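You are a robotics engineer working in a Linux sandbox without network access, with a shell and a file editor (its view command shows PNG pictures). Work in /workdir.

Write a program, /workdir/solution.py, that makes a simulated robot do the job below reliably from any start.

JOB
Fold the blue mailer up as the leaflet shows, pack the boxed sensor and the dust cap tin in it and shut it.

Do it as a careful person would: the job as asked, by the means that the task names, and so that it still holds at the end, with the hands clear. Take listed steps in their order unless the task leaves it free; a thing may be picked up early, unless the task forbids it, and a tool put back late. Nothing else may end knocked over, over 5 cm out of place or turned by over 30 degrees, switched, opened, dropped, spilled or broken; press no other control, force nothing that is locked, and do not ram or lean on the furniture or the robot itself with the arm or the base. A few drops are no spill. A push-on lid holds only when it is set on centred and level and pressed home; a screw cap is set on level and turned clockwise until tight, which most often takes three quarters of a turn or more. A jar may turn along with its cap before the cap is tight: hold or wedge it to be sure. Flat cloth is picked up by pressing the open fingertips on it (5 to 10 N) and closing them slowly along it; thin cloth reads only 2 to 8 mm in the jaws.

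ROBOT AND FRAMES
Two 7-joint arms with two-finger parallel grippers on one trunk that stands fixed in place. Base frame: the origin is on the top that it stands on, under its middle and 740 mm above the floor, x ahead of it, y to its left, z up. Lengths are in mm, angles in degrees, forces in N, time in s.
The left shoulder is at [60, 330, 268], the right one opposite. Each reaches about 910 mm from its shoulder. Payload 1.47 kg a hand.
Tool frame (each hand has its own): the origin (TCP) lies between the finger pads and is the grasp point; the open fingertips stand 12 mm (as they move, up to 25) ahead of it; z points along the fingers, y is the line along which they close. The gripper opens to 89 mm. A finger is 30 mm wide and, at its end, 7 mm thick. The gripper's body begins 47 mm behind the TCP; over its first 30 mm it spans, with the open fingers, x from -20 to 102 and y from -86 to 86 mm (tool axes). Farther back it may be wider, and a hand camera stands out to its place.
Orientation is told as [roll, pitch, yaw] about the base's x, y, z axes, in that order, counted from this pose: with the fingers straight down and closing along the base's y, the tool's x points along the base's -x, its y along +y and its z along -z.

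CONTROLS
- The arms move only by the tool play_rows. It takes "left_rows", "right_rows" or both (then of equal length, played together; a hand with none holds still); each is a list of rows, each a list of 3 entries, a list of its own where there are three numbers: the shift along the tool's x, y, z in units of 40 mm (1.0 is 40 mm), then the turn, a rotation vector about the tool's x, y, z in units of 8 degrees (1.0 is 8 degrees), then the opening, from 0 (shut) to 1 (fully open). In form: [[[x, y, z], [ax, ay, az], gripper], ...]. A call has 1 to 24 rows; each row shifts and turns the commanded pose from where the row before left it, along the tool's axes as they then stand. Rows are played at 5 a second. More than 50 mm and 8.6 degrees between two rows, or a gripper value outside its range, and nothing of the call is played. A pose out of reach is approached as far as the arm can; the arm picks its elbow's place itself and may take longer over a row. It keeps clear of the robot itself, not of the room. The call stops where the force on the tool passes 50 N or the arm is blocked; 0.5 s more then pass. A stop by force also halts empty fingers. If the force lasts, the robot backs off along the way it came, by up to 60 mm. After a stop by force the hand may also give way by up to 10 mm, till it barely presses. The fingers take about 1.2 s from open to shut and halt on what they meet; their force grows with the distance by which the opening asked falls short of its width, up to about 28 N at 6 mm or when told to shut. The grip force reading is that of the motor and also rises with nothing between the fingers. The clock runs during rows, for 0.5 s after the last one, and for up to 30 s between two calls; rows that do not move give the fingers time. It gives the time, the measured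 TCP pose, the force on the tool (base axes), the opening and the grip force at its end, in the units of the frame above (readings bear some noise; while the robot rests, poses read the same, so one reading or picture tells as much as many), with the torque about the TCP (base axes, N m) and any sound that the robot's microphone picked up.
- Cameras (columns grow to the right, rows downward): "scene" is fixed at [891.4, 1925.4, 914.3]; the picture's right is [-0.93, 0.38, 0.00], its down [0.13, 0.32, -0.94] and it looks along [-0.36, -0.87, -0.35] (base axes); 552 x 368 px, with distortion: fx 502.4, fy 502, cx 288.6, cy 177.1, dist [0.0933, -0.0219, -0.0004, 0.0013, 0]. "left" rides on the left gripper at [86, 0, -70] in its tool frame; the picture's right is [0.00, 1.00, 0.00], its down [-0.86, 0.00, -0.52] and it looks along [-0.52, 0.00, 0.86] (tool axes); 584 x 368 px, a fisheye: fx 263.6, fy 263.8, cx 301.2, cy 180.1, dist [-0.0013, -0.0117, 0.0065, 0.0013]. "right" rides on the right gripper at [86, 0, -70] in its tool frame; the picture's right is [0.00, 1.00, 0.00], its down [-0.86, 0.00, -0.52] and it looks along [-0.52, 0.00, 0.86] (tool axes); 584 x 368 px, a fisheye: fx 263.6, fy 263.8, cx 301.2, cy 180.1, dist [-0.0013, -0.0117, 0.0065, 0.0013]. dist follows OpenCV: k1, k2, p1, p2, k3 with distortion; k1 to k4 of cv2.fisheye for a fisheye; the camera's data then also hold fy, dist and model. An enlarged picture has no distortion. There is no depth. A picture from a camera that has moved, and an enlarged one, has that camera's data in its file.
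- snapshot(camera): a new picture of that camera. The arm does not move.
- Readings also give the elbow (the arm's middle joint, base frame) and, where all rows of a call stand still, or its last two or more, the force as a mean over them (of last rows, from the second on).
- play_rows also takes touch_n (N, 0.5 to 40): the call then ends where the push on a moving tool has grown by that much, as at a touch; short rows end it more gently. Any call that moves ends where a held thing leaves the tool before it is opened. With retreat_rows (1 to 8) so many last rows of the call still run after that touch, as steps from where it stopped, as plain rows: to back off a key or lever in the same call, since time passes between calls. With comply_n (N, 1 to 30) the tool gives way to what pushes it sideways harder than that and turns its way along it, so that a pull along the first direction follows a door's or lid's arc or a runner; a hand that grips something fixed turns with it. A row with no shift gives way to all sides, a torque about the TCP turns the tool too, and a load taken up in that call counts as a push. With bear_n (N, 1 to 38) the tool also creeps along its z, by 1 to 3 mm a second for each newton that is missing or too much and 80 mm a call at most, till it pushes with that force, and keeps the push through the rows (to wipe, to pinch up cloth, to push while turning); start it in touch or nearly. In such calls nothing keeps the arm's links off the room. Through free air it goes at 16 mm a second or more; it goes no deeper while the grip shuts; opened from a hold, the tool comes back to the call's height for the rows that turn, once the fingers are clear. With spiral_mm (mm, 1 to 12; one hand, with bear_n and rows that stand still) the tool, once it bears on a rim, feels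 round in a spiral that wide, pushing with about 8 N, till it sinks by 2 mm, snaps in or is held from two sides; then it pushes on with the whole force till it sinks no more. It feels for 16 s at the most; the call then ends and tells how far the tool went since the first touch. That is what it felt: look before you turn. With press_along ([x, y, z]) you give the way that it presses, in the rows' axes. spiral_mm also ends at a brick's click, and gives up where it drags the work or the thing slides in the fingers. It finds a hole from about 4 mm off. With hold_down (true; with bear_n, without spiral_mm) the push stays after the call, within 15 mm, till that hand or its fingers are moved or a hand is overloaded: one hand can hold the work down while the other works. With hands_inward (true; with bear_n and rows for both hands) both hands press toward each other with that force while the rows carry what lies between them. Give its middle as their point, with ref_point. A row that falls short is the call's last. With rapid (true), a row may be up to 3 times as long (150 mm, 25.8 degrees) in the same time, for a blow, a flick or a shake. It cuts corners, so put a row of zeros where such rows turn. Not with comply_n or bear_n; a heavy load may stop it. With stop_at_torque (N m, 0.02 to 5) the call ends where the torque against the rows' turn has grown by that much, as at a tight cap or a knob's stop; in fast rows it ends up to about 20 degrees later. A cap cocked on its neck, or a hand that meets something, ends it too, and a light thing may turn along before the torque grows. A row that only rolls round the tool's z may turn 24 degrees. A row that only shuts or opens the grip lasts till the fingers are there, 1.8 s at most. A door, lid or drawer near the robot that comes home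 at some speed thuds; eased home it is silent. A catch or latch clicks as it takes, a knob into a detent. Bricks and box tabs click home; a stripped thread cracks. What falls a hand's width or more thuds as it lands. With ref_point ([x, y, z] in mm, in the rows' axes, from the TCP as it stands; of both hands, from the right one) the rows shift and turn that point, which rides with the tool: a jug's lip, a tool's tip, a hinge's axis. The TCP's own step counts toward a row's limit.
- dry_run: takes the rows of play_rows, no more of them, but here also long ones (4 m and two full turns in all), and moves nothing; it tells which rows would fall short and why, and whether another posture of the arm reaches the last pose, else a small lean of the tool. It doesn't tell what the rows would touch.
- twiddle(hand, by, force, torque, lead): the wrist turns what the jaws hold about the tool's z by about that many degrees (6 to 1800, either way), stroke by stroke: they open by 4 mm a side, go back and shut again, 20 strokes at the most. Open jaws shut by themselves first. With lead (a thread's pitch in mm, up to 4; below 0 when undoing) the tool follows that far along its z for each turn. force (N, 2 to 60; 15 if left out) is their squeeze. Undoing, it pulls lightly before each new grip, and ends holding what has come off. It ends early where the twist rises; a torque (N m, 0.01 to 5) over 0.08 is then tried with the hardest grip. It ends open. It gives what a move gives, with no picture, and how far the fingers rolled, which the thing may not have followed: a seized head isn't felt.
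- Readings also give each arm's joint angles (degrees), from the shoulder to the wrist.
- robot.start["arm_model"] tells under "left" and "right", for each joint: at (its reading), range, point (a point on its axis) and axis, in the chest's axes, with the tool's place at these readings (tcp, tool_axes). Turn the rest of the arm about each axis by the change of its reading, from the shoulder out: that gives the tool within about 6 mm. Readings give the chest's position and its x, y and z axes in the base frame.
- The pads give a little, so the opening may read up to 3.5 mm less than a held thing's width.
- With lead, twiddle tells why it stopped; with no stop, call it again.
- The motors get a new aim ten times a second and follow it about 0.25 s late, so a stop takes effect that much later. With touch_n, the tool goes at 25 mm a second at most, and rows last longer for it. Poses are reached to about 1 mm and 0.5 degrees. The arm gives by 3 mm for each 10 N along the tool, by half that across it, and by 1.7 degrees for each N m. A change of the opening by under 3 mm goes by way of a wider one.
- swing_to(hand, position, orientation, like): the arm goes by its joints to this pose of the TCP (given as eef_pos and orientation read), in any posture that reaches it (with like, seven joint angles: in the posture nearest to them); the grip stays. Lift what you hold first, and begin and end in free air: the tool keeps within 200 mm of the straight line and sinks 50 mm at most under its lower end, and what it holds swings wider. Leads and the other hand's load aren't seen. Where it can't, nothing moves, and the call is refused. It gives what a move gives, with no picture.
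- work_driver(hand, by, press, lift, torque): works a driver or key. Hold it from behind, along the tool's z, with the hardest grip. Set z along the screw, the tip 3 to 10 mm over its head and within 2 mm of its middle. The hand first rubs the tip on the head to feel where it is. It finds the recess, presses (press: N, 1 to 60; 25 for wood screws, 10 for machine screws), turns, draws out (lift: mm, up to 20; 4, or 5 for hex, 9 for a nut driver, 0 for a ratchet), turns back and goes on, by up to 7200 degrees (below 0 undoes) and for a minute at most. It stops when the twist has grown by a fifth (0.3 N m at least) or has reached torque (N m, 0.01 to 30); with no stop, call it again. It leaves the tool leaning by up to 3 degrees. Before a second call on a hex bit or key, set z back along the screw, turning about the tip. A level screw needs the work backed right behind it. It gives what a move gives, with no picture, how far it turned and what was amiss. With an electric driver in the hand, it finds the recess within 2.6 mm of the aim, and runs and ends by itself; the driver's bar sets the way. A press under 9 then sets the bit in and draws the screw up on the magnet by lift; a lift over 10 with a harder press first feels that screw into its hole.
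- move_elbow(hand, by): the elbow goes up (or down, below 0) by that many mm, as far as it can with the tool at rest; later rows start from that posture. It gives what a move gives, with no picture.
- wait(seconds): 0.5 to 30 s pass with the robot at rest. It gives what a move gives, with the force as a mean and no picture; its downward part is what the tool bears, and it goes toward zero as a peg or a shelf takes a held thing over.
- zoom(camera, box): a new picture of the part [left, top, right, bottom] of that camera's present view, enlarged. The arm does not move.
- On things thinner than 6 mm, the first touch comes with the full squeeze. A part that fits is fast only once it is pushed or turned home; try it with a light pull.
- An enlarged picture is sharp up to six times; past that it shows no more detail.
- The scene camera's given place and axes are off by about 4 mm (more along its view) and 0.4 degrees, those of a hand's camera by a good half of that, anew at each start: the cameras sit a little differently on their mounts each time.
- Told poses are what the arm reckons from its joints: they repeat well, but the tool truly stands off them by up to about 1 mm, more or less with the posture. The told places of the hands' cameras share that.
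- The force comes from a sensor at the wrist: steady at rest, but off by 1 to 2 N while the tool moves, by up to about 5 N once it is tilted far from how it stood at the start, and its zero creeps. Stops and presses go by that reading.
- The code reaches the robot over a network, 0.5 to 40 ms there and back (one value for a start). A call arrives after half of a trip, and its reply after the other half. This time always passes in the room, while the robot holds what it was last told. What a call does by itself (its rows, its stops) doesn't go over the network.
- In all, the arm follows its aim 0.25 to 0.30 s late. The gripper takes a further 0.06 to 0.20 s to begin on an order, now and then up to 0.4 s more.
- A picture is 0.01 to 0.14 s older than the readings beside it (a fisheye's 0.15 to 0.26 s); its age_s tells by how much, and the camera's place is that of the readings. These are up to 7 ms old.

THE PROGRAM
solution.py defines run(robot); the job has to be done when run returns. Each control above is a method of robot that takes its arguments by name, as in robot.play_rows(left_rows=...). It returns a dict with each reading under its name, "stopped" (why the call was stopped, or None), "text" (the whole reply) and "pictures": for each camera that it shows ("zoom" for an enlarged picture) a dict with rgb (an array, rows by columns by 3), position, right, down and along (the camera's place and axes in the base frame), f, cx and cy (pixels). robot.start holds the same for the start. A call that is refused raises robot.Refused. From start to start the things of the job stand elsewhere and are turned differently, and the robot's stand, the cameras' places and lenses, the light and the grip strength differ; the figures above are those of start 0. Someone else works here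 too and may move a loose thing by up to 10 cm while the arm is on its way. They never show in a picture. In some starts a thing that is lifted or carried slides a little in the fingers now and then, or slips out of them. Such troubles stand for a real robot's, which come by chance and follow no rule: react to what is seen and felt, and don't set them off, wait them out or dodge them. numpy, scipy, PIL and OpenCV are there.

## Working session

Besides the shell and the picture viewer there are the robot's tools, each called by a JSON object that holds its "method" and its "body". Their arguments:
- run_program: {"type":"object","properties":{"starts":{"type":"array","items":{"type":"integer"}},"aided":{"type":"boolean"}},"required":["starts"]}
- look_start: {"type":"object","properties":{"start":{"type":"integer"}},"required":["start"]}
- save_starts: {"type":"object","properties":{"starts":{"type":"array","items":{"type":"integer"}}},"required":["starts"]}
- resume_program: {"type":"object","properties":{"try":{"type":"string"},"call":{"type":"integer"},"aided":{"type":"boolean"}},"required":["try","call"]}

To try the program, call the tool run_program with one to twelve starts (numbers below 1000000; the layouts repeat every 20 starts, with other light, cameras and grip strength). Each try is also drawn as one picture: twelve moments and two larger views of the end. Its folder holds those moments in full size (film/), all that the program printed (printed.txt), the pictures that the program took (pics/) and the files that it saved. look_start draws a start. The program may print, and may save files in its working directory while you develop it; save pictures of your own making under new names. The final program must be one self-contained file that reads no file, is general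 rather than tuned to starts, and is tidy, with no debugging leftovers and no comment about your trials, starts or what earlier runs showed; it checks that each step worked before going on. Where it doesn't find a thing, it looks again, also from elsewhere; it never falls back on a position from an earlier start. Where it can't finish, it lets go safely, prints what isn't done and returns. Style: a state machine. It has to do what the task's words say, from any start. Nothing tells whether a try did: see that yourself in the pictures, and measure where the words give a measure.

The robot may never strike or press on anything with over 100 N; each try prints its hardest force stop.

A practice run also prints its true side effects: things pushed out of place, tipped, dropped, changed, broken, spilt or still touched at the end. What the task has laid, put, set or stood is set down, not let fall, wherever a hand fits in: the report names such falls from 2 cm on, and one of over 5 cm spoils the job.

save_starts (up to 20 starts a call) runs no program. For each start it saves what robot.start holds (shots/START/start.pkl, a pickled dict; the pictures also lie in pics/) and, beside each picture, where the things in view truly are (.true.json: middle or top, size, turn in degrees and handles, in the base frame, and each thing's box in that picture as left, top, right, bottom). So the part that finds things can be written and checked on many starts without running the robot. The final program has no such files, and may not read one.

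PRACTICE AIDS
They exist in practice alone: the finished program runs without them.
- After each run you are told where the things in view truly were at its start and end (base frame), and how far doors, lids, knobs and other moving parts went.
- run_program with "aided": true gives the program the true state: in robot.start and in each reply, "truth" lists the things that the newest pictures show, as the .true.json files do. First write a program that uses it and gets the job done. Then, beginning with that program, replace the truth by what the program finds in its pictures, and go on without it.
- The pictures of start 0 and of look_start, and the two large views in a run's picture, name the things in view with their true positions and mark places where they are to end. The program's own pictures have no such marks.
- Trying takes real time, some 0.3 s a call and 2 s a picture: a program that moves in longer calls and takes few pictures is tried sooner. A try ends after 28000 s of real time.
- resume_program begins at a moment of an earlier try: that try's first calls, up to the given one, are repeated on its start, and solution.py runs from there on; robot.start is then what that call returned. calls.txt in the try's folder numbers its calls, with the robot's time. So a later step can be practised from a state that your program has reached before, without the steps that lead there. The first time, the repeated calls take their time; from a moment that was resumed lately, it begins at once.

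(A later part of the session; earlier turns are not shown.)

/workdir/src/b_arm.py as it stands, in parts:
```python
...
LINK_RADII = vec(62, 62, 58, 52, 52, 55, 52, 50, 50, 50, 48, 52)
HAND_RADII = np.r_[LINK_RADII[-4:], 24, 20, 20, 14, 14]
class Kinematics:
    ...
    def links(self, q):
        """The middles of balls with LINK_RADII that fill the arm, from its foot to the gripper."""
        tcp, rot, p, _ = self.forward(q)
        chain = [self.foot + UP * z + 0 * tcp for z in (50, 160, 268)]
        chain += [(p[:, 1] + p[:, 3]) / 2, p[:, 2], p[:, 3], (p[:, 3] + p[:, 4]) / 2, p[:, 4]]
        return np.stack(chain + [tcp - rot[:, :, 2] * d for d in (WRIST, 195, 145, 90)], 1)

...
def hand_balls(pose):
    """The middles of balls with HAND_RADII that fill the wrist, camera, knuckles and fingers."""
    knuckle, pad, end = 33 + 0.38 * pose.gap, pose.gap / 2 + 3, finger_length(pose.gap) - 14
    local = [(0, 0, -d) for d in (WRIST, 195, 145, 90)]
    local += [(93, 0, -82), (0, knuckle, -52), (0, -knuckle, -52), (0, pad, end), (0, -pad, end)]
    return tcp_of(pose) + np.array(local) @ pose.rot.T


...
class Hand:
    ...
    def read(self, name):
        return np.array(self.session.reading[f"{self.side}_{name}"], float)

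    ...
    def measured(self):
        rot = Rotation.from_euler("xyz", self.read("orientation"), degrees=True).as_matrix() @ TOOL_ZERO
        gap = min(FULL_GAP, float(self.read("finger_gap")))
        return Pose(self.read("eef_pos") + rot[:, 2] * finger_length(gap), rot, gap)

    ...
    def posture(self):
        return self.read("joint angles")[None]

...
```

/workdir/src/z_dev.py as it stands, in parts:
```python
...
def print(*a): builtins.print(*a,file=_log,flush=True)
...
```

{"method": "run_program", "body": {"starts": [1,2,3,4,5,12,13,14], "aided": true}}

```text
start 1: the program ran to its end; ended at 772 s after 488 calls; force stops 0; side effects: none; picture: runs/040_start1/film.png
truly, at the start (base frame, mm): blue mailer middle [243.0, 254.0, 2.0], turned -29.0 degrees; boxed sensor middle [202.0, 22.0, 10.0], turned -65.0 degrees; blue mailer inside top [245.0, 257.0, 3.0], turned -29.0 degrees; dust cap tin middle [389.0, -189.0, 9.0], turned -56.0 degrees; blue mailer right lid wing middle [411.0, 351.0, 2.0], turned to 0.0 degrees (shut 90.0, open 0.0); blue mailer lid middle [324.0, 399.0, 2.0], turned to -0.0 degrees (shut 90.0, open 0.0); blue mailer right back ear middle [378.0, 273.0, 2.0], turned to 0.0 degrees (shut 90.0, open 0.0); blue mailer tuck flap middle [363.0, 468.0, 2.0], turned to -0.0 degrees (shut 90.0, open 0.0); blue mailer right inner wall middle [406.0, 163.0, 2.0], turned to 0.0 degrees (shut 90.0, open 0.0); blue mailer right front ear middle [298.0, 129.0, 2.0], turned to -0.0 degrees (shut 90.0, open 0.0); blue mailer right wall top middle [377.0, 179.0, 2.0], turned to 0.0 degrees (shut 90.0, open 0.0); blue mailer back wall middle [284.0, 327.0, 2.0], turned to -0.0 degrees (shut 90.0, open 0.0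); blue mailer right outer wall middle [347.0, 196.0, 2.0], turned to -0.0 degrees (shut 90.0, open 0.0); blue mailer left lid wing middle [238.0, 448.0, 2.0], turned to 0.0 degrees (shut 90.0, open 0.0); blue mailer left back ear middle [189.0, 379.0, 2.0], turned to 0.0 degrees (shut 90.0, open 0.0); blue mailer front wall middle [202.0, 181.0, 2.0], turned to 0.0 degrees (shut 90.0, open 0.0)
truly, at the end (base frame, mm): blue mailer right wall top middle [227.0, 154.0, 62.0], turned to 92.7 degrees (shut 90.0, open 0.0); blue mailer right front ear middle [253.0, 169.0, 31.0], turned to 89.5 degrees (shut 90.0, open 0.0)
truly, parts that move: blue mailer right lid wing turns from 90 (shut) to 0 (open) degrees: 0 at the start, 0 to 162.7 on the way, 95.5 at the end; blue mailer lid turns from 90 (shut) to 0 (open) degrees: -0 at the start, -2.8 to 91.3 on the way, 91.3 at the end; blue mailer right back ear turns from 90 (shut) to 0 (open) degrees: 0 at the start, -27.8 to 152.2 on the way, 89.5 at the end; blue mailer tuck flap turns from 90 (shut) to 0 (open) degrees: -0 at the start, -0 to 107.3 on the way, 88.3 at the end; blue mailer right inner wall turns from 90 (shut) to 0 (open) degrees: 0 at the start, 0 to 109.4 on the way, 86.6 at the end; blue mailer right front ear turns from 90 (shut) to 0 (open) degrees: -0 at the start, -17.7 to 163 on the way, 89.5 at the end; blue mailer right wall top turns from 90 (shut) to 0 (open) degrees: 0 at the start, -0.7 to 98.1 on the way, 92.7 at the end; blue mailer back wall turns from 90 (shut) to 0 (open) degrees: -0 at the start, -0 to 147.9 on the way, 91.3 at the end

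start 2: the program ran to its end; ended at 95 s after 69 calls; force stops 0; side effects: none; picture: runs/040_start2/film.png
truly, at the start (base frame, mm): blue mailer middle [223.0, 203.0, 2.0], turned 41.0 degrees; boxed sensor middle [146.0, -41.0, 10.0], turned 140.0 degrees; blue mailer inside top [221.0, 206.0, 3.0], turned 41.0 degrees; dust cap tin middle [209.0, -164.0, 9.0], turned -14.0 degrees; blue mailer right inner wall middle [364.0, 326.0, 2.0], turned to 0.0 degrees (shut 90.0, open 0.0); blue mailer right wall top middle [339.0, 304.0, 2.0], turned to 0.0 degrees (shut 90.0, open 0.0); blue mailer right back ear middle [251.0, 337.0, 2.0], turned to 0.0 degrees (shut 90.0, open 0.0); blue mailer right outer wall middle [313.0, 282.0, 2.0], turned to -0.0 degrees (shut 90.0, open 0.0); blue mailer right lid wing middle [189.0, 394.0, 2.0], turned to 0.0 degrees (shut 90.0, open 0.0); blue mailer right front ear middle [360.0, 213.0, 2.0], turned to -0.0 degrees (shut 90.0, open 0.0); blue mailer front wall middle [279.0, 140.0, 2.0], turned to 0.0 degrees (shut 90.0, open 0.0); blue mailer back wall middle [168.0, 267.0, 2.0], turned to -0.0 degrees (shut 90.0, open 0.0); blue mailer lid middle [114.0, 329.0, 2.0], turned to -0.0 degrees (shut 90.0, open 0.0); blue mailer left front ear middle [196.0, 70.0, 2.0], turned to -0.0 degrees (shut 90.0, open 0.0); blue mailer tuck flap middle [62.0, 388.0, 2.0], turned to -0.0 degrees (shut 90.0, open 0.0)
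truly, at the end (base frame, mm): blue mailer middle [223.0, 203.0, 2.0], turned 41.0 degrees; boxed sensor middle [296.0, -281.0, 10.0], turned 180.0 degrees; blue mailer inside top [221.0, 206.0, 3.0], turned 41.0 degrees; dust cap tin middle [290.0, -371.0, 9.0], turned -61.0 degrees; blue mailer left outer wall middle [134.0, 125.0, 2.0], turned to -0.0 degrees (shut 90.0, open 0.0); blue mailer left wall top middle [108.0, 103.0, 2.0], turned to 0.0 degrees (shut 90.0, open 0.0); blue mailer left back ear middle [87.0, 194.0, 2.0], turned to 0.0 degrees (shut 90.0, open 0.0); blue mailer left front ear middle [196.0, 70.0, 2.0], turned to -0.0 degrees (shut 90.0, open 0.0); blue mailer left inner wall middle [83.0, 81.0, 2.0], turned to 0.0 degrees (shut 90.0, open 0.0); blue mailer back wall middle [168.0, 267.0, 2.0], turned to -0.0 degrees (shut 90.0, open 0.0); blue mailer front wall middle [279.0, 140.0, 2.0], turned to 0.0 degrees (shut 90.0, open 0.0); blue mailer left lid wing middle [39.0, 264.0, 2.0], turned to 0.0 degrees (shut 90.0, open 0.0); blue mailer lid middle [114.0, 329.0, 2.0], turned to -0.0 degrees (shut 90.0, open 0.0); blue mailer right outer wall middle [313.0, 282.0, 2.0], turned to -0.0 degrees (shut 90.0, open 0.0); blue mailer right back ear middle [251.0, 337.0, 2.0], turned to 0.0 degrees (shut 90.0, open 0.0); blue mailer right front ear middle [360.0, 213.0, 2.0], turned to -0.0 degrees (shut 90.0, open 0.0)
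truly, parts that move: blue mailer right inner wall turns from 90 (shut) to 0 (open) degrees: 0 at the start, 0 to 0 on the way, 0 at the end; blue mailer right wall top turns from 90 (shut) to 0 (open) degrees: 0 at the start, 0 to 0 on the way, 0 at the end; blue mailer right back ear turns from 90 (shut) to 0 (open) degrees: 0 at the start, 0 to 0 on the way, 0 at the end; blue mailer right outer wall turns from 90 (shut) to 0 (open) degrees: -0 at the start, -0 to -0 on the way, -0 at the end; blue mailer right lid wing turns from 90 (shut) to 0 (open) degrees: 0 at the start, 0 to 0 on the way, 0 at the end; blue mailer right front ear turns from 90 (shut) to 0 (open) degrees: -0 at the start, -0 to -0 on the way, -0 at the end; blue mailer front wall turns from 90 (shut) to 0 (open) degrees: 0 at the start, 0 to 0 on the way, 0 at the end; blue mailer back wall turns from 90 (shut) to 0 (open) degrees: -0 at the start, -0 to -0 on the way, -0 at the end

start 3: the program ran to its end; ended at 674 s after 423 calls; force stops 0; side effects: none; picture: runs/040_start3/film.png
truly, at the start (base frame, mm): blue mailer middle [244.0, 224.0, 2.0], turned 113.0 degrees; boxed sensor middle [118.0, -109.0, 10.0], turned 110.0 degrees; blue mailer inside top [240.0, 222.0, 3.0], turned 113.0 degrees; dust cap tin middle [254.0, -135.0, 9.0], turned 155.0 degrees; blue mailer right front ear middle [278.0, 356.0, 2.0], turned to -0.0 degrees (shut 90.0, open 0.0); blue mailer front wall middle [321.0, 256.0, 2.0], turned to 0.0 degrees (shut 90.0, open 0.0); blue mailer left inner wall middle [316.0, 52.0, 2.0], turned to 0.0 degrees (shut 90.0, open 0.0); blue mailer left wall top middle [303.0, 83.0, 2.0], turned to 0.0 degrees (shut 90.0, open 0.0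); blue mailer left front ear middle [362.0, 156.0, 2.0], turned to -0.0 degrees (shut 90.0, open 0.0); blue mailer left outer wall middle [290.0, 114.0, 2.0], turned to -0.0 degrees (shut 90.0, open 0.0); blue mailer right outer wall middle [198.0, 334.0, 2.0], turned to -0.0 degrees (shut 90.0, open 0.0); blue mailer right wall top middle [185.0, 365.0, 2.0], turned to 0.0 degrees (shut 90.0, open 0.0); blue mailer right inner wall middle [172.0, 396.0, 2.0], turned to 0.0 degrees (shut 90.0, open 0.0); blue mailer left back ear middle [210.0, 92.0, 2.0], turned to 0.0 degrees (shut 90.0, open 0.0)
truly, at the end (base frame, mm): blue mailer right wall top middle [226.0, 154.0, 62.0], turned to 92.8 degrees (shut 90.0, open 0.0); blue mailer right front ear middle [252.0, 170.0, 31.0], turned to 89.5 degrees (shut 90.0, open 0.0)
truly, parts that move: blue mailer right front ear turns from 90 (shut) to 0 (open) degrees: -0 at the start, -19.1 to 156.1 on the way, 89.5 at the end; blue mailer front wall turns from 90 (shut) to 0 (open) degrees: 0 at the start, 0 to 144.9 on the way, 89.1 at the end; blue mailer left inner wall turns from 90 (shut) to 0 (open) degrees: 0 at the start, 0 to 110 on the way, 89.1 at the end; blue mailer left wall top turns from 90 (shut) to 0 (open) degrees: 0 at the start, 0 to 93.3 on the way, 90.2 at the end; blue mailer left front ear turns from 90 (shut) to 0 (open) degrees: -0 at the start, -19.1 to 159.8 on the way, 89.5 at the end; blue mailer left outer wall turns from 90 (shut) to 0 (open) degrees: -0 at the start, -0.3 to 90.4 on the way, 89.5 at the end; blue mailer right outer wall turns from 90 (shut) to 0 (open) degrees: -0 at the start, -0.1 to 90.4 on the way, 89.6 at the end; blue mailer right wall top turns from 90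 (shut) to 0 (open) degrees: 0 at the start, -0.7 to 95.5 on the way, 92.8 at the end

start 4: the program ran to its end; ended at 67 s after 42 calls; force stops 0; side effects: none; picture: runs/040_start4/film.png
truly, at the start (base frame, mm): blue mailer middle [285.0, 76.0, 2.0], turned 58.0 degrees; boxed sensor middle [101.0, -189.0, 10.0], turned 11.0 degrees; blue mailer inside top [281.0, 78.0, 3.0], turned 58.0 degrees; dust cap tin middle [199.0, -334.0, 9.0], turned -92.0 degrees; blue mailer front wall middle [356.0, 32.0, 2.0], turned to 0.0 degrees (shut 90.0, open 0.0); blue mailer right front ear middle [412.0, 125.0, 2.0], turned to -0.0 degrees (shut 90.0, open 0.0); blue mailer right outer wall middle [347.0, 177.0, 2.0], turned to -0.0 degrees (shut 90.0, open 0.0); blue mailer right wall top middle [365.0, 206.0, 2.0], turned to 0.0 degrees (shut 90.0, open 0.0); blue mailer left front ear middle [298.0, -60.0, 2.0], turned to -0.0 degrees (shut 90.0, open 0.0); blue mailer right inner wall middle [382.0, 234.0, 2.0], turned to 0.0 degrees (shut 90.0, open 0.0); blue mailer back wall middle [213.0, 120.0, 2.0], turned to -0.0 degrees (shut 90.0, open 0.0); blue mailer right back ear middle [271.0, 211.0, 2.0], turned to 0.0 degrees (shut 90.0, open 0.0); blue mailer left outer wall middle [222.0, -26.0, 2.0], turned to -0.0 degrees (shut 90.0, open 0.0); blue mailer left wall top middle [204.0, -54.0, 2.0], turned to 0.0 degrees (shut 90.0, open 0.0); blue mailer left inner wall middle [187.0, -83.0, 2.0], turned to 0.0 degrees (shut 90.0, open 0.0); blue mailer left back ear middle [157.0, 27.0, 2.0], turned to 0.0 degrees (shut 90.0, open 0.0)
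truly, at the end (base frame, mm): blue mailer middle [285.0, 76.0, 2.0], turned 58.0 degrees; boxed sensor middle [101.0, -189.0, 10.0], turned 11.0 degrees; blue mailer inside top [281.0, 78.0, 3.0], turned 58.0 degrees; dust cap tin middle [291.0, -373.0, 9.0], turned -92.0 degrees; blue mailer left inner wall middle [187.0, -83.0, 2.0], turned to 0.0 degrees (shut 90.0, open 0.0); blue mailer left wall top middle [204.0, -54.0, 2.0], turned to 0.0 degrees (shut 90.0, open 0.0); blue mailer left outer wall middle [222.0, -26.0, 2.0], turned to -0.0 degrees (shut 90.0, open 0.0); blue mailer left back ear middle [157.0, 27.0, 2.0], turned to 0.0 degrees (shut 90.0, open 0.0); blue mailer left front ear middle [298.0, -60.0, 2.0], turned to -0.0 degrees (shut 90.0, open 0.0); blue mailer left lid wing middle [90.0, 79.0, 2.0], turned to 0.0 degrees (shut 90.0, open 0.0); blue mailer back wall middle [213.0, 120.0, 2.0], turned to -0.0 degrees (shut 90.0, open 0.0); blue mailer front wall middle [356.0, 32.0, 2.0], turned to 0.0 degrees (shut 90.0, open 0.0); blue mailer lid middle [143.0, 163.0, 2.0], turned to -0.0 degrees (shut 90.0, open 0.0); blue mailer tuck flap middle [76.0, 204.0, 2.0], turned to -0.0 degrees (shut 90.0, open 0.0); leaflet middle [-239.0, 28.0, 133.0], turned 88.0 degrees; blue mailer right back ear middle [271.0, 211.0, 2.0], turned to 0.0 degrees (shut 90.0, open 0.0)
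truly, parts that move: blue mailer front wall turns from 90 (shut) to 0 (open) degrees: 0 at the start, 0 to 0 on the way, 0 at the end; blue mailer right front ear turns from 90 (shut) to 0 (open) degrees: -0 at the start, -0 to -0 on the way, -0 at the end; blue mailer right outer wall turns from 90 (shut) to 0 (open) degrees: -0 at the start, -0 to -0 on the way, -0 at the end; blue mailer right wall top turns from 90 (shut) to 0 (open) degrees: 0 at the start, 0 to 0 on the way, 0 at the end; blue mailer left front ear turns from 90 (shut) to 0 (open) degrees: -0 at the start, -0 to -0 on the way, -0 at the end; blue mailer right inner wall turns from 90 (shut) to 0 (open) degrees: 0 at the start, 0 to 0 on the way, 0 at the end; blue mailer back wall turns from 90 (shut) to 0 (open) degrees: -0 at the start, -0 to -0 on the way, -0 at the end; blue mailer right back ear turns from 90 (shut) to 0 (open) degrees: 0 at the start, 0 to 0 on the way, 0 at the end

start 5: the program ran to its end; ended at 69 s after 42 calls; force stops 0; side effects: none; picture: runs/040_start5/film.png
truly, at the start (base frame, mm): blue mailer middle [261.0, 89.0, 2.0], turned 79.0 degrees; boxed sensor middle [69.0, -140.0, 10.0], turned -63.0 degrees; blue mailer inside top [258.0, 90.0, 3.0], turned 79.0 degrees; dust cap tin middle [336.0, -177.0, 9.0], turned 170.0 degrees; blue mailer right front ear middle [364.0, 179.0, 2.0], turned to -0.0 degrees (shut 90.0, open 0.0); blue mailer front wall middle [343.0, 72.0, 2.0], turned to 0.0 degrees (shut 90.0, open 0.0); blue mailer right outer wall middle [285.0, 206.0, 2.0], turned to -0.0 degrees (shut 90.0, open 0.0); blue mailer right wall top middle [292.0, 239.0, 2.0], turned to 0.0 degrees (shut 90.0, open 0.0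); blue mailer left front ear middle [321.0, -34.0, 2.0], turned to -0.0 degrees (shut 90.0, open 0.0); blue mailer right inner wall middle [298.0, 271.0, 2.0], turned to 0.0 degrees (shut 90.0, open 0.0); blue mailer left inner wall middle [225.0, -94.0, 2.0], turned to 0.0 degrees (shut 90.0, open 0.0); blue mailer right back ear middle [202.0, 212.0, 2.0], turned to 0.0 degrees (shut 90.0, open 0.0); blue mailer back wall middle [179.0, 106.0, 2.0], turned to -0.0 degrees (shut 90.0, open 0.0); blue mailer left wall top middle [231.0, -61.0, 2.0], turned to 0.0 degrees (shut 90.0, open 0.0); blue mailer left outer wall middle [238.0, -28.0, 2.0], turned to -0.0 degrees (shut 90.0, open 0.0); blue mailer left back ear middle [159.0, -1.0, 2.0], turned to 0.0 degrees (shut 90.0, open 0.0)
truly, at the end (base frame, mm): blue mailer middle [261.0, 89.0, 2.0], turned 79.0 degrees; boxed sensor middle [69.0, -140.0, 10.0], turned -63.0 degrees; blue mailer inside top [258.0, 90.0, 3.0], turned 79.0 degrees; dust cap tin middle [291.0, -373.0, 9.0], turned 171.0 degrees; blue mailer left lid wing middle [78.0, 25.0, 2.0], turned to 0.0 degrees (shut 90.0, open 0.0); blue mailer left back ear middle [159.0, -1.0, 2.0], turned to 0.0 degrees (shut 90.0, open 0.0); blue mailer left inner wall middle [225.0, -94.0, 2.0], turned to 0.0 degrees (shut 90.0, open 0.0); blue mailer left wall top middle [231.0, -61.0, 2.0], turned to 0.0 degrees (shut 90.0, open 0.0); blue mailer left outer wall middle [238.0, -28.0, 2.0], turned to -0.0 degrees (shut 90.0, open 0.0); blue mailer lid middle [98.0, 122.0, 2.0], turned to -0.0 degrees (shut 90.0, open 0.0); blue mailer back wall middle [179.0, 106.0, 2.0], turned to -0.0 degrees (shut 90.0, open 0.0); blue mailer left front ear middle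 [321.0, -34.0, 2.0], turned to -0.0 degrees (shut 90.0, open 0.0); blue mailer tuck flap middle [21.0, 137.0, 2.0], turned to -0.0 degrees (shut 90.0, open 0.0); blue mailer front wall middle [343.0, 72.0, 2.0], turned to 0.0 degrees (shut 90.0, open 0.0); blue mailer right lid wing middle [118.0, 219.0, 2.0], turned to 0.0 degrees (shut 90.0, open 0.0); blue mailer right back ear middle [202.0, 212.0, 2.0], turned to 0.0 degrees (shut 90.0, open 0.0)
truly, parts that move: blue mailer right front ear turns from 90 (shut) to 0 (open) degrees: -0 at the start, -0 to -0 on the way, -0 at the end; blue mailer front wall turns from 90 (shut) to 0 (open) degrees: 0 at the start, 0 to 0 on the way, 0 at the end; blue mailer right outer wall turns from 90 (shut) to 0 (open) degrees: -0 at the start, -0 to -0 on the way, -0 at the end; blue mailer right wall top turns from 90 (shut) to 0 (open) degrees: 0 at the start, 0 to 0 on the way, 0 at the end; blue mailer left front ear turns from 90 (shut) to 0 (open) degrees: -0 at the start, -0 to -0 on the way, -0 at the end; blue mailer right inner wall turns from 90 (shut) to 0 (open) degrees: 0 at the start, 0 to 0 on the way, 0 at the end; blue mailer left inner wall turns from 90 (shut) to 0 (open) degrees: 0 at the start, 0 to 0 on the way, 0 at the end; blue mailer right back ear turns from 90 (shut) to 0 (open) degrees: 0 at the start, 0 to 0 on the way, 0 at the end

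start 12: the program ran to its end; ended at 685 s after 418 calls; force stops 0; side effects: none; picture: runs/040_start12/film.png
truly, at the start (base frame, mm): blue mailer middle [272.0, 335.0, 2.0], turned 100.0 degrees; boxed sensor middle [227.0, -124.0, 10.0], turned 170.0 degrees; blue mailer inside top [268.0, 334.0, 3.0], turned 100.0 degrees; dust cap tin middle [258.0, -5.0, 9.0], turned 157.0 degrees; blue mailer right front ear middle [335.0, 456.0, 2.0], turned to -0.0 degrees (shut 90.0, open 0.0); blue mailer right wall top middle [246.0, 486.0, 2.0], turned to 0.0 degrees (shut 90.0, open 0.0); blue mailer right inner wall middle [240.0, 518.0, 2.0], turned to 0.0 degrees (shut 90.0, open 0.0); blue mailer right outer wall middle [252.0, 452.0, 2.0], turned to -0.0 degrees (shut 90.0, open 0.0); blue mailer front wall middle [354.0, 349.0, 2.0], turned to 0.0 degrees (shut 90.0, open 0.0); blue mailer left inner wall middle [304.0, 151.0, 2.0], turned to 0.0 degrees (shut 90.0, open 0.0); blue mailer right back ear middle [172.0, 428.0, 2.0], turned to 0.0 degrees (shut 90.0, open 0.0); blue mailer left wall top middle [298.0, 184.0, 2.0], turned to 0.0 degrees (shut 90.0, open 0.0); blue mailer left front ear middle [372.0, 242.0, 2.0], turned to -0.0 degrees (shut 90.0, open 0.0); blue mailer left outer wall middle [292.0, 218.0, 2.0], turned to -0.0 degrees (shut 90.0, open 0.0); blue mailer back wall middle [189.0, 321.0, 2.0], turned to -0.0 degrees (shut 90.0, open 0.0)
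truly, at the end (base frame, mm): blue mailer right wall top middle [222.0, 155.0, 62.0], turned to 92.6 degrees (shut 90.0, open 0.0); blue mailer right front ear middle [249.0, 170.0, 31.0], turned to 89.5 degrees (shut 90.0, open 0.0)
truly, parts that move: blue mailer right front ear turns from 90 (shut) to 0 (open) degrees: -0 at the start, -15.8 to 153.7 on the way, 89.5 at the end; blue mailer right wall top turns from 90 (shut) to 0 (open) degrees: 0 at the start, -0.6 to 97.5 on the way, 92.6 at the end; blue mailer right inner wall turns from 90 (shut) to 0 (open) degrees: 0 at the start, 0 to 109.2 on the way, 86.7 at the end; blue mailer right outer wall turns from 90 (shut) to 0 (open) degrees: -0 at the start, -0 to 90.4 on the way, 89.6 at the end; blue mailer front wall turns from 90 (shut) to 0 (open) degrees: 0 at the start, 0 to 143.7 on the way, 89.1 at the end; blue mailer left inner wall turns from 90 (shut) to 0 (open) degrees: 0 at the start, -0.1 to 109.8 on the way, 86.6 at the end; blue mailer right back ear turns from 90 (shut) to 0 (open) degrees: 0 at the start, -27.8 to 161.2 on the way, 89.5 at the end; blue mailer left wall top turns from 90 (shut) to 0 (open) degrees: 0 at the start, -0.1 to 97.9 on the way, 92.7 at the end

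start 13: the program ran to its end; ended at 602 s after 372 calls; force stops 0; side effects: none; picture: runs/040_start13/film.png
truly, at the start (base frame, mm): blue mailer middle [205.0, 85.0, 2.0], turned 107.0 degrees; boxed sensor middle [188.0, -208.0, 10.0], turned 163.0 degrees; blue mailer inside top [202.0, 84.0, 3.0], turned 107.0 degrees; dust cap tin middle [101.0, -92.0, 11.0], turned -47.0 degrees; blue mailer front wall middle [285.0, 110.0, 2.0], turned to -0.0 degrees (shut 90.0, open 0.0); blue mailer right front ear middle [252.0, 213.0, 2.0], turned to -0.0 degrees (shut 90.0, open 0.0); blue mailer left inner wall middle [261.0, -93.0, 2.0], turned to 0.0 degrees (shut 90.0, open 0.0); blue mailer left front ear middle [317.0, 6.0, 2.0], turned to -0.0 degrees (shut 90.0, open 0.0); blue mailer left wall top middle [251.0, -61.0, 2.0], turned to 0.0 degrees (shut 90.0, open 0.0); blue mailer left outer wall middle [241.0, -29.0, 2.0], turned to 0.0 degrees (shut 90.0, open 0.0); blue mailer right outer wall middle [170.0, 198.0, 2.0], turned to -0.0 degrees (shut 90.0, open 0.0); blue mailer right wall top middle [160.0, 231.0, 2.0], turned to 0.0 degrees (shut 90.0, open 0.0); blue mailer left back ear middle [159.0, -43.0, 2.0], turned to 0.0 degrees (shut 90.0, open 0.0); blue mailer right inner wall middle [150.0, 263.0, 2.0], turned to 0.0 degrees (shut 90.0, open 0.0); blue mailer back wall middle [125.0, 60.0, 2.0], turned to -0.0 degrees (shut 90.0, open 0.0); blue mailer right back ear middle [94.0, 164.0, 2.0], turned to 0.0 degrees (shut 90.0, open 0.0)
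truly, at the end (base frame, mm): blue mailer middle [261.0, -83.0, 55.0], turned 85.0 degrees; boxed sensor middle [298.0, -280.0, 10.0], turned 180.0 degrees; blue mailer inside top [259.0, -83.0, 51.0], turned 85.0 degrees; dust cap tin middle [293.0, -372.0, 9.0], turned -45.0 degrees; blue mailer front wall middle [236.0, -81.0, 114.0], turned to 83.4 degrees (shut 90.0, open 0.0); blue mailer left front ear middle [225.0, -165.0, 91.0], turned to 89.4 degrees (shut 90.0, open 0.0); blue mailer right inner wall middle [236.0, 1.0, 57.0], turned to 99.9 degrees (shut 90.0, open 0.0); blue mailer right outer wall middle [238.0, 8.0, 57.0], turned to 89.6 degrees (shut 90.0, open 0.0); blue mailer left inner wall middle [223.0, -161.0, 57.0], turned to 90.7 degrees (shut 90.0, open 0.0); blue mailer left wall top middle [193.0, -162.0, 59.0], turned to 88.6 degrees (shut 90.0, open 0.0); blue mailer left outer wall middle [223.0, -168.0, 57.0], turned to 89.5 degrees (shut 90.0, open 0.0); blue mailer back wall middle [226.0, -80.0, 2.0], turned to 85.7 degrees (shut 90.0, open 0.0); blue mailer lid middle [144.0, -73.0, 2.0], turned to 0.5 degrees (shut 90.0, open 0.0); blue mailer right lid wing middle [153.0, 26.0, 2.0], turned to 1.1 degrees (shut 90.0, open 0.0); blue mailer left lid wing middle [136.0, -172.0, 2.0], turned to 1.1 degrees (shut 90.0, open 0.0); blue mailer tuck flap middle [66.0, -66.0, 3.0], turned to 0.7 degrees (shut 90.0, open 0.0)
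truly, parts that move: blue mailer front wall turns from 90 (shut) to 0 (open) degrees: -0 at the start, -0 to 145 on the way, 83.4 at the end; blue mailer right front ear turns from 90 (shut) to 0 (open) degrees: -0 at the start, -19.5 to 160.2 on the way, 89.4 at the end; blue mailer left inner wall turns from 90 (shut) to 0 (open) degrees: 0 at the start, 0 to 109.6 on the way, 90.7 at the end; blue mailer left front ear turns from 90 (shut) to 0 (open) degrees: -0 at the start, -19.5 to 158.8 on the way, 89.4 at the end; blue mailer left wall top turns from 90 (shut) to 0 (open) degrees: 0 at the start, 0 to 97.8 on the way, 88.6 at the end; blue mailer left outer wall turns from 90 (shut) to 0 (open) degrees: 0 at the start, -0.5 to 90.4 on the way, 89.5 at the end; blue mailer right outer wall turns from 90 (shut) to 0 (open) degrees: -0 at the start, -0 to 90.6 on the way, 89.6 at the end; blue mailer right wall top turns from 90 (shut) to 0 (open) degrees: 0 at the start, -0.5 to 96 on the way, 79.3 at the end

start 14: the program ran to its end; ended at 55 s after 38 calls; force stops 0; side effects: none; picture: runs/040_start14/film.png
truly, at the start (base frame, mm): blue mailer middle [147.0, 163.0, 2.0], turned 59.0 degrees; boxed sensor middle [189.0, -192.0, 10.0], turned 147.0 degrees; blue mailer inside top [144.0, 165.0, 3.0], turned 59.0 degrees; dust cap tin middle [99.0, 9.0, 12.0], turned 115.0 degrees; blue mailer front wall middle [219.0, 121.0, 2.0], turned to 0.0 degrees (shut 90.0, open 0.0); blue mailer right front ear middle [274.0, 214.0, 2.0], turned to -0.0 degrees (shut 90.0, open 0.0); blue mailer right inner wall middle [243.0, 323.0, 2.0], turned to 0.0 degrees (shut 90.0, open 0.0); blue mailer left front ear middle [163.0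, 28.0, 2.0], turned to -0.0 degrees (shut 90.0, open 0.0); blue mailer right wall top middle [226.0, 295.0, 2.0], turned to 0.0 degrees (shut 90.0, open 0.0); blue mailer right outer wall middle [208.0, 266.0, 2.0], turned to -0.0 degrees (shut 90.0, open 0.0); blue mailer right back ear middle [132.0, 299.0, 2.0], turned to 0.0 degrees (shut 90.0, open 0.0); blue mailer left outer wall middle [86.0, 61.0, 2.0], turned to -0.0 degrees (shut 90.0, open 0.0); blue mailer left wall top middle [69.0, 32.0, 2.0], turned to 0.0 degrees (shut 90.0, open 0.0); blue mailer left inner wall middle [52.0, 4.0, 2.0], turned to 0.0 degrees (shut 90.0, open 0.0)
truly, at the end (base frame, mm): blue mailer middle [147.0, 163.0, 2.0], turned 59.0 degrees; boxed sensor middle [189.0, -192.0, 10.0], turned 147.0 degrees; blue mailer inside top [144.0, 165.0, 3.0], turned 59.0 degrees; dust cap tin middle [99.0, 9.0, 12.0], turned 115.0 degrees; blue mailer back wall middle [75.0, 207.0, 2.0], turned to -0.0 degrees (shut 90.0, open 0.0); blue mailer front wall middle [219.0, 121.0, 2.0], turned to 0.0 degrees (shut 90.0, open 0.0); blue mailer right outer wall middle [208.0, 266.0, 2.0], turned to -0.0 degrees (shut 90.0, open 0.0); blue mailer right back ear middle [132.0, 299.0, 2.0], turned to 0.0 degrees (shut 90.0, open 0.0); blue mailer left outer wall middle [86.0, 61.0, 2.0], turned to -0.0 degrees (shut 90.0, open 0.0); blue mailer left back ear middle [21.0, 113.0, 2.0], turned to 0.0 degrees (shut 90.0, open 0.0); blue mailer right front ear middle [274.0, 214.0, 2.0], turned to -0.0 degrees (shut 90.0, open 0.0); blue mailer right wall top middle [226.0, 295.0, 2.0], turned to 0.0 degrees (shut 90.0, open 0.0); blue mailer lid middle [4.0, 249.0, 2.0], turned to -0.0 degrees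 (shut 90.0, open 0.0); blue mailer left front ear middle [163.0, 28.0, 2.0], turned to -0.0 degrees (shut 90.0, open 0.0); blue mailer left wall top middle [69.0, 32.0, 2.0], turned to 0.0 degrees (shut 90.0, open 0.0); blue mailer right inner wall middle [243.0, 323.0, 2.0], turned to 0.0 degrees (shut 90.0, open 0.0)
truly, parts that move: blue mailer front wall turns from 90 (shut) to 0 (open) degrees: 0 at the start, 0 to 0 on the way, 0 at the end; blue mailer right front ear turns from 90 (shut) to 0 (open) degrees: -0 at the start, -0 to -0 on the way, -0 at the end; blue mailer right inner wall turns from 90 (shut) to 0 (open) degrees: 0 at the start, 0 to 0 on the way, 0 at the end; blue mailer left front ear turns from 90 (shut) to 0 (open) degrees: -0 at the start, -0 to -0 on the way, -0 at the end; blue mailer right wall top turns from 90 (shut) to 0 (open) degrees: 0 at the start, 0 to 0 on the way, 0 at the end; blue mailer right outer wall turns from 90 (shut) to 0 (open) degrees: -0 at the start, -0 to -0 on the way, -0 at the end; blue mailer right back ear turns from 90 (shut) to 0 (open) degrees: 0 at the start, 0 to 0 on the way, 0 at the end; blue mailer left outer wall turns from 90 (shut) to 0 (open) degrees: -0 at the start, -0 to -0 on the way, -0 at the end
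```

```bash
cd /workdir; cat > dev/brief.sh <<'E'
#!/bin/bash
# usage: brief.sh 040
cd /workdir; for d in runs/$1_*; do echo "#### $d"; awk '/^==/{st=$0; next} /^  L[0-9]/{next} /^  item/{next} /heard/{next} {if(st!=""){print st; st=""}; print}' $d/log.txt | cut -c1-${2:-200}; done
E
sh dev/brief.sh 040
```

```text
#### runs/040_start1
== raise the front wall call55 t80.1 real112
Could not raise the front wall: the front wall's edge does not come up.
    l t144.4 F[-5. -2. 27.] gap0.0 withdraw/grip
== raise the back wall call182 t260.0 real452
    STOP 322.3 stopped in row 3 (left hand): the held thing left the tool; the comman raise_back
== shut the lid call462 t711.1 real1385
The mailer is folded, packed and shut.
end t 771.7 real 1461
#### runs/040_start12
== raise the back wall call119 t178.2 real318
    STOP 240.6 stopped in row 3 (left hand): the held thing left the tool; the comman raise_back
== lock the right wall call242 t395.4 real800
    STOP 413.4 stopped in row 4 (left hand): the held thing left the tool; the comman roll_side
== fold the left wing call380 t596.6 real1178
    STOP 605.7 stopped in row 5 (right hand): the held thing left the tool; the comma fold_wing
== shut the lid call396 t631.2 real1247
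The mailer is folded, packed and shut.
end t 684.8 real 1313
#### runs/040_start13
== raise the back wall call120 t173.9 real286
    STOP 235.2 stopped in row 3 (left hand): the held thing left the tool; the comman raise_back
== lock the right wall call249 t402.0 real751
    l t414.2 F[ 5. 22. 11.] gap52.0 roll_side
    l t433.6 F[ 3. 23.  9.] gap55.2 roll_side
    l t465.6 F[  3. -24. -24.] gap41.2 roll_side
== pack the sensor call282 t466.7 real924
    r t471.6 F[ 2. 20. 20.] gap25.6 pack_sensor/pack/let_go/grip
    r t473.5 F[-12.  20.   9.] gap27.9 pack_sensor/pack/let_go
Could not pack the sensor: the mailer is not seen as it should be.
== pack the sensor call315 t526.8 real1016
Could not pack the sensor: the mailer is not seen as it should be.
== pack the sensor call343 t564.6 real1072
Could not pack the sensor: the mailer is not seen as it should be.
Not done: pack the sensor, pack the tin, fold the right wing, fold the tuck flap, fold the left wing, check the flaps, shut the lid.
end t 601.7 real 1120
#### runs/040_start14
== find the things call0 t0.0 real0
    REACH 22.4 survey/go/travel/travel ['right hand out of reach, approached as far as the arm can: row 12 (row 12: the arm would meet the other arm; short by 2.0 mm and 8.0 degrees)'] [array([100.,  
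Could not find the things: the right hand did not get to its work.
== find the things call14 t22.4 real30
    REACH 38.9 survey/go/travel/travel ['right hand out of reach, approached as far as the arm can: row 12 (row 12: the arm would meet the other arm; short by 2.0 mm and 8.0 degrees)'] [array([ 80.,  
Could not find the things: the right hand did not get to its work.
== find the things call26 t38.9 real53
    REACH 54.9 survey/go/travel/travel ['right hand out of reach, approached as far as the arm can: row 11 (row 11: the arm would meet the other arm; short by 1.0 mm and 4.0 degrees)'] [array([ 62.,  
Could not find the things: the right hand did not get to its work.
Not done: find the things, make room, raise the front wall, set the front wall, raise the back wall, fold the left ears, lock the left wall, fold the right ears, lock the right wall, pack the sensor, 
end t 54.9 real 74
#### runs/040_start2
== raise the front wall call53 t79.0 real106
    refused swing_to it found no way there; nothing moved right [108. 183. 146.] [  73.   15.   27.  120.  -58.   58. -149.]
    REACH 89.4 raise_front/go/travel/travel ['right hand out of reach, approached as far as the arm can: row 10 (row 10: the arm would meet the other arm; short by 16.0 mm and 5.0 degrees)'] [array([ 
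    REACH 90.1 raise_front/go/travel/travel ['right hand out of reach, approached as far as the arm can: row 1 (row 1: the arm would meet the other arm; short by 21.0 mm and 7.0 degrees)'] [array([  5
Could not raise the front wall: the right hand did not get to its work.
== raise the front wall call60 t90.1 real121
    REACH 92.8 raise_front/go/travel/travel ['right hand out of reach, approached as far as the arm can: row 1 (row 1: the arm would meet the other arm; short by 22.0 mm and 7.0 degrees)'] [array([  5
Could not raise the front wall: the right hand did not get to its work.
== raise the front wall call64 t92.8 real126
    REACH 94.9 raise_front/go/travel/travel ['right hand out of reach, approached as far as the arm can: row 1 (row 1: the arm would meet the other arm; short by 22.0 mm and 7.0 degrees)'] [array([  5
Could not raise the front wall: the right hand did not get to its work.
Not done: raise the front wall, set the front wall, raise the back wall, fold the left ears, lock the left wall, fold the right ears, lock the right wall, pack the sensor, pack the tin, fold the right
end t 94.9 real 131
#### runs/040_start3
== raise the back wall call121 t173.4 real299
    STOP 236.1 stopped in row 3 (left hand): the held thing left the tool; the comman raise_back
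== lock the left wall call184 t288.8 real547
    STOP 315.5 stopped in row 4 (right hand): the held thing left the tool; the comma roll_side
== shut the lid call402 t622.5 real1232
The mailer is folded, packed and shut.
end t 674.2 real 1293
#### runs/040_start4
== make room call22 t36.4 real53
    REACH 64.5 clear_table/pick/go/travel/travel ['left hand out of reach, approached as far as the arm can: row 16 (row 16: the arm would meet the other arm; short by 34.0 mm and 1.0 degrees)'] [arra
Could not make room: the left hand did not get to its work.
== make room call40 t64.5 real90
    REACH 66.1 clear_table/pick/go/travel/travel ['left hand out of reach, approached as far as the arm can: row 1 (row 1: the arm would meet the other arm; short by 33.0 mm and 1.0 degrees)'] [array(
Could not make room: the left hand did not get to its work.
== make room call41 t66.1 real92
    REACH 67.1 clear_table/pick/go/travel/travel ['left hand out of reach, approached as far as the arm can: row 1 (row 1: the arm would meet the other arm; short by 33.0 mm and 1.0 degrees)'] [array(
Could not make room: the left hand did not get to its work.
Not done: make room, raise the front wall, set the front wall, raise the back wall, fold the left ears, lock the left wall, fold the right ears, lock the right wall, pack the sensor, pack the tin, fol
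end t 67.1 real 93
#### runs/040_start5
== make room call22 t36.9 real50
    REACH 66.0 clear_table/pick/go/travel/travel ['left hand out of reach, approached as far as the arm can: row 15 (row 15: the arm would meet the other arm; short by 22.0 mm and 3.0 degrees)'] [arra
Could not make room: the left hand did not get to its work.
== make room call40 t66.0 real85
    REACH 67.6 clear_table/pick/go/travel/travel ['left hand out of reach, approached as far as the arm can: row 1 (row 1: the arm would meet the other arm; short by 21.0 mm and 2.0 degrees)'] [array(
Could not make room: the left hand did not get to its work.
== make room call41 t67.6 real87
    REACH 68.6 clear_table/pick/go/travel/travel ['left hand out of reach, approached as far as the arm can: row 1 (row 1: the arm would meet the other arm; short by 21.0 mm and 2.0 degrees)'] [array(
Could not make room: the left hand did not get to its work.
Not done: make room, raise the front wall, set the front wall, raise the back wall, fold the left ears, lock the left wall, fold the right ears, lock the right wall, pack the sensor, pack the tin, fol
end t 68.6 real 88
```

```bash
cd /workdir; cat > dev/ld.py <<'E'
import pickle,numpy as np,sys
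G={'__name__':'sol'}
for f in('a_geom','b_arm','c_vision','d_paths','e_job'): exec(compile(open(f'/workdir/src/{f}.py').read(),f,'exec'),G)
globals().update({k:v for k,v in G.items() if not k.startswith('__')})
np.set_printoptions(precision=1,suppress=True,linewidth=200)
class U(pickle.Unpickler):
    def persistent_load(s,n): return G[n]
def load(run,n): return U(open(f'/workdir/runs/{run}/state{n}.pkl','rb')).load()[0]
E
cat > /tmp/t.py <<'E'
exec(open('/workdir/dev/ld.py').read())
names=['foot50','foot160','sh','upper','j3','elbow','fore','j5','wrist','w195','w145','w90']
for run,n in(('040_start2',60),('040_start2',64),('040_start4',40),('040_start5',40),('040_start14',14),('040_start14',26)):
    j=load(run,n); L,R=[h.arm.links(h.posture)[0] for h in j.hands]
    d=np.linalg.norm(L[:,None]-R,axis=-1)-LINK_RADII[:,None]-LINK_RADII
    print(run,n,j.left.posture[0].round(),j.left.measured.tip.round(),j.right.posture[0].round(),j.right.measured.tip.round())
    for k in np.argsort(d.ravel())[:3]: print('    L',names[k//12],L[k//12].round(),'R',names[k%12],R[k%12].round(),round(d.ravel()[k]))
    for a,b,B in((j.left,j.right,R),(j.right,j.left,L)):
        hb=hand_balls(a.measured); d=np.linalg.norm(hb[:,None]-B,axis=-1)-HAND_RADII[:,None]-LINK_RADII; k=d.argmin(); print('    hand',a.side,k//12,names[k%12],round(d.min()),end='')
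    print()
E
python3 /tmp/t.py; grep -h "^  L\|item" runs/040_start13/log.txt | sed -n '19,27p' | cut -c1-200;  sed -n '/== lock the right/,/== pack/p' runs/040_start13/log.txt | cut -c1-200; sed -n '/== raise the front/,/== set/p' runs/040_start1/log.txt | cut -c1-200
```

```text
040_start2 60 [-17. -40. -10. 130.  -7.  90.  -5.] [290. 480. 341.] [  59.   12.   35.  123.  -56.   61. -135.] [176. 153. 134.]
    L sh [ 60. 330. 268.] R w145 [ 70. 142. 263.] 83
    L upper [-13. 312. 396.] R wrist [  6. 135. 342.] 85
    L foot160 [ 60. 330. 160.] R w90 [105. 145. 220.] 85
    hand left 7 w90 312    hand right 2 sh 83
040_start2 64 [-17. -40. -10. 130.  -7.  90.  -5.] [290. 480. 341.] [  59.   12.   35.  123.  -56.   61. -135.] [177. 153. 132.]
    L sh [ 60. 330. 268.] R w145 [ 70. 142. 263.] 83
    L upper [-13. 312. 396.] R wrist [  6. 135. 342.] 85
    L foot160 [ 60. 330. 160.] R w90 [105. 145. 220.] 85
    hand left 7 w90 312    hand right 2 sh 83
040_start4 40 [ 26.  15.  58. 120.  -7.  52.  98.] [ 107. -156.  140.] [-21. -40. -33. 124. -21.  91. -28.] [ 160. -630.  340.]
    L w90 [ 119. -153.  241.] R sh [  60. -330.  268.] 78
    L w145 [ 126. -152.  296.] R sh [  60. -330.  268.] 86
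    L w90 [ 119. -153.  241.] R foot160 [  60. -330.  160.] 90
    hand left 5 foot160 54    hand right 6 wrist 350
040_start5 40 [ 42.  10.  47. 121.  -4.  59.  33.] [  74. -121.  139.] [-21. -41. -34. 124. -21.  91. -28.] [ 160. -629.  340.]
    L w145 [  85. -139.  295.] R sh [  60. -330.  268.] 89
    L w90 [  81. -132.  240.] R sh [  60. -330.  268.] 91
    L w195 [  89. -145.  344.] R sh [  60. -330.  268.] 94
    hand left 4 sh 65    hand right 6 wrist 356
040_start14 14 [  1. -43. -21. 130. -14.  92.   4.] [291. 480. 340.] [100.   5. -16. 102.  -5.  70.  67.] [138. 182. 275.]
    L sh [ 60. 330. 268.] R w90 [126. 178. 377.] 88
    L upper [-22. 340. 392.] R w90 [126. 178. 377.] 116
    L upper [-22. 340. 392.] R w145 [120. 176. 432.] 120
    hand left 5 w90 233    hand right 6 sh 45
040_start14 26 [  1. -43. -21. 130. -14.  92.   4.] [291. 480. 340.] [ 80.   5.   4. 102.  -8.  70.  69.] [139. 182. 275.]
    L sh [ 60. 330. 268.] R w90 [127. 178. 377.] 88
    L upper [-23. 340. 391.] R w90 [127. 178. 377.] 117
    L upper [-23. 340. 391.] R w145 [120. 176. 431.] 121
    hand left 5 w90 232    hand right 6 sh 45
  L13 t205 [278. 108. 182.] err[-4.4  1.  -0.7] ag0.41 o33023 d4.4 
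  L14 t231 [276. 110. 183.] err[-2.4  0.8  0. ] ag0.81 o62951 d2.1 b82/88 be+-10/-14 be--10/-14
  L15 t238 [276. 110. 183.] err[-1.5  0.9 -0.1] ag0.82 o49414 d0.6 b89/88 l3/1
  L16 t253 [276. 110. 183.] err[-1.5  0.7  0.1] ag0.95 o39318 d0.4 fe+-2/-8
  L17 t262 [277. 112. 183.] err[-2.7 -0.5  0. ] ag0.93 o76124 d0.3 fe+-6/-8
  L18 t274 [260.  29. 110.] err[-2.1 -0.8 -0. ] ag0.92 o84687 d0.3 f92/89 b86/84
  L19 t302 [259.  30. 110.] err[-1.5  1.1 -0. ] ag0.76 o131913 d0.2 b79/77 be+-14/-13 fe-90/92 be-90/84
  L20 t344 [259.  29. 110.] err[-1.9  0.8 -0.1] ag0.60 o126710 d0.3 b87/86 be+-9 be-90/89 o-91/90 t-90/93 i-90/86
  L21 t349 [260.  30. 110.] err[-1.3 -0.9  0.1] ag0.60 o111847 d0.5 be+-14 fe-90/90
== lock the right wall call249 t402.0 real751
    l t414.2 F[ 5. 22. 11.] gap52.0 roll_side
    heard 433.6  click, click
    l t433.6 F[ 3. 23.  9.] gap55.2 roll_side
    l t465.6 F[  3. -24. -24.] gap41.2 roll_side
  L25 t467 [258. -17.  70.] err[-22.    4.9   0.3] tilt39 ag0.22 o70573 d2.0 fe+90/90 o+65/90 t+90/79 i+90/100
  L26 t467 [250.   8.  83.] err[-1.7 21.1 12.7] tilt39 ag0.28 o80251 d1.7 o+89/90
  L27 t467 [249.   3.  83.] err[-6.5 20.3 12.7] tilt39 ag0.27 o80091 d1.9 o+85/90 o-83/90
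== pack the sensor call282 t466.7 real924
== raise the front wall call55 t80.1 real112
  L2 t81 [244. 254. 331.] err[ 1.2  0.7 -0.3] ag0.98 o27284 d0.4 
  L3 t90 [244. 254. 331.] err[ 0.9  0.1 -0.2] ag0.95 o98883 d0.4 
  L4 t101 [242. 252. 331.] err[ 0.3 -2.1 -0.1] ag0.90 o166221 d0.5 
  L5 t115 [243. 253. 331.] err[-0.3 -1.  -0.3] ag0.83 o157439 d0.5 
  L6 t129 [243. 253. 331.] err[-0.4 -0.8 -0.3] ag0.84 o157635 d0.5 
  L7 t143 [244. 253. 331.] err[-0.1 -0.8 -0.3] ag0.86 o157893 d0.5 
Could not raise the front wall: the front wall's edge does not come up.
    l t144.4 F[-5. -2. 27.] gap0.0 withdraw/grip
== raise the front wall call107 t149.5 real243
  L8 t151 [244. 254. 331.] err[ 0.3 -0.2 -0.4] ag0.80 o125052 d0.3 
  L9 t160 [245. 254. 331.] err[ 0.6  0.6 -0.1] ag0.97 o98754 d0.4 
  L10 t169 [243. 253. 331.] err[ 0.4 -2.4 -0.2] ag0.92 o166555 d0.5 
  L11 t182 [246. 254. 331.] err[ 0.7 -3.   0. ] ag0.80 o156829 d0.7 f11/11
  L12 t192 [246. 256. 331.] err[-0.4 -1.1 -0.4] ag0.88 o118807 d0.4 f49/48
== set the front wall call141 t191.8 real318
```

```bash
cd /workdir; sed -n '/== fold the right ears/,/== lock the right/p' runs/040_start13/log.txt | cut -c1-200; awk '$1>=249 && $1<=282' runs/040_start13/calls.txt | tr '\n' ';' | sed 's/ s play_rows//g'; ls runs/040_start13/film; python3 - <<'E'
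from PIL import Image
import glob,pickle,numpy as np
ims=[]
for n in (24,25):
    d=pickle.load(open(f'/workdir/runs/040_start13/look{n}.pkl','rb'))
    ims+=[v[1]['rgb'] for v in d[0]]
Image.fromarray(np.vstack([np.hstack(ims[:2]),np.hstack(ims[2:])])).save('/tmp/a.png')
E
```

```text
== fold the right ears call215 t344.4 real640
  L21 t349 [260.  30. 110.] err[-1.3 -0.9  0.1] ag0.60 o111847 d0.5 be+-14 fe-90/90
  L22 t364 [258.  30. 110.] err[-0.9  1.1  0.1] ag0.86 o59575 d0.3 
  L23 t374 [259. -29.  70.] err[-0.6  0.8 -0.3] ag0.79 o48626 d0.3 l-3/1
  L24 t402 [258. -29.  70.] err[-0.5  1.6  0.2] ag0.60 o102622 d0.2 fe+89/92 be+90/91
== lock the right wall call249 t402.0 real751
249 402.1 s snapshot;250 403.7;251 404.7;252 405.4;253 406.4;254 407.2;255 409.9;256 414.2;257 416.4;258 417.8;259 419.1;260 420.5;261 421.9;262 424.4;263 425.8;264 427.4;265 428.9;266 430.5;267 433.6;268 434.8;269 436.6;270 438.3;271 440.1;272 442.3;273 458.1;274 459.2;275 460.8;276 461.5;277 463.7;278 464.7;279 465.6;280 466.7 s wait;281 466.7 s snapshot;282 466.7 s snapshot;00_0s.png
01_23s.png
02_47s.png
03_80s.png
04_106s.png
05_136s.png
06_181s.png
07_228s.png
08_290s.png
09_404s.png
10_510s.png
11_602s.png
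```

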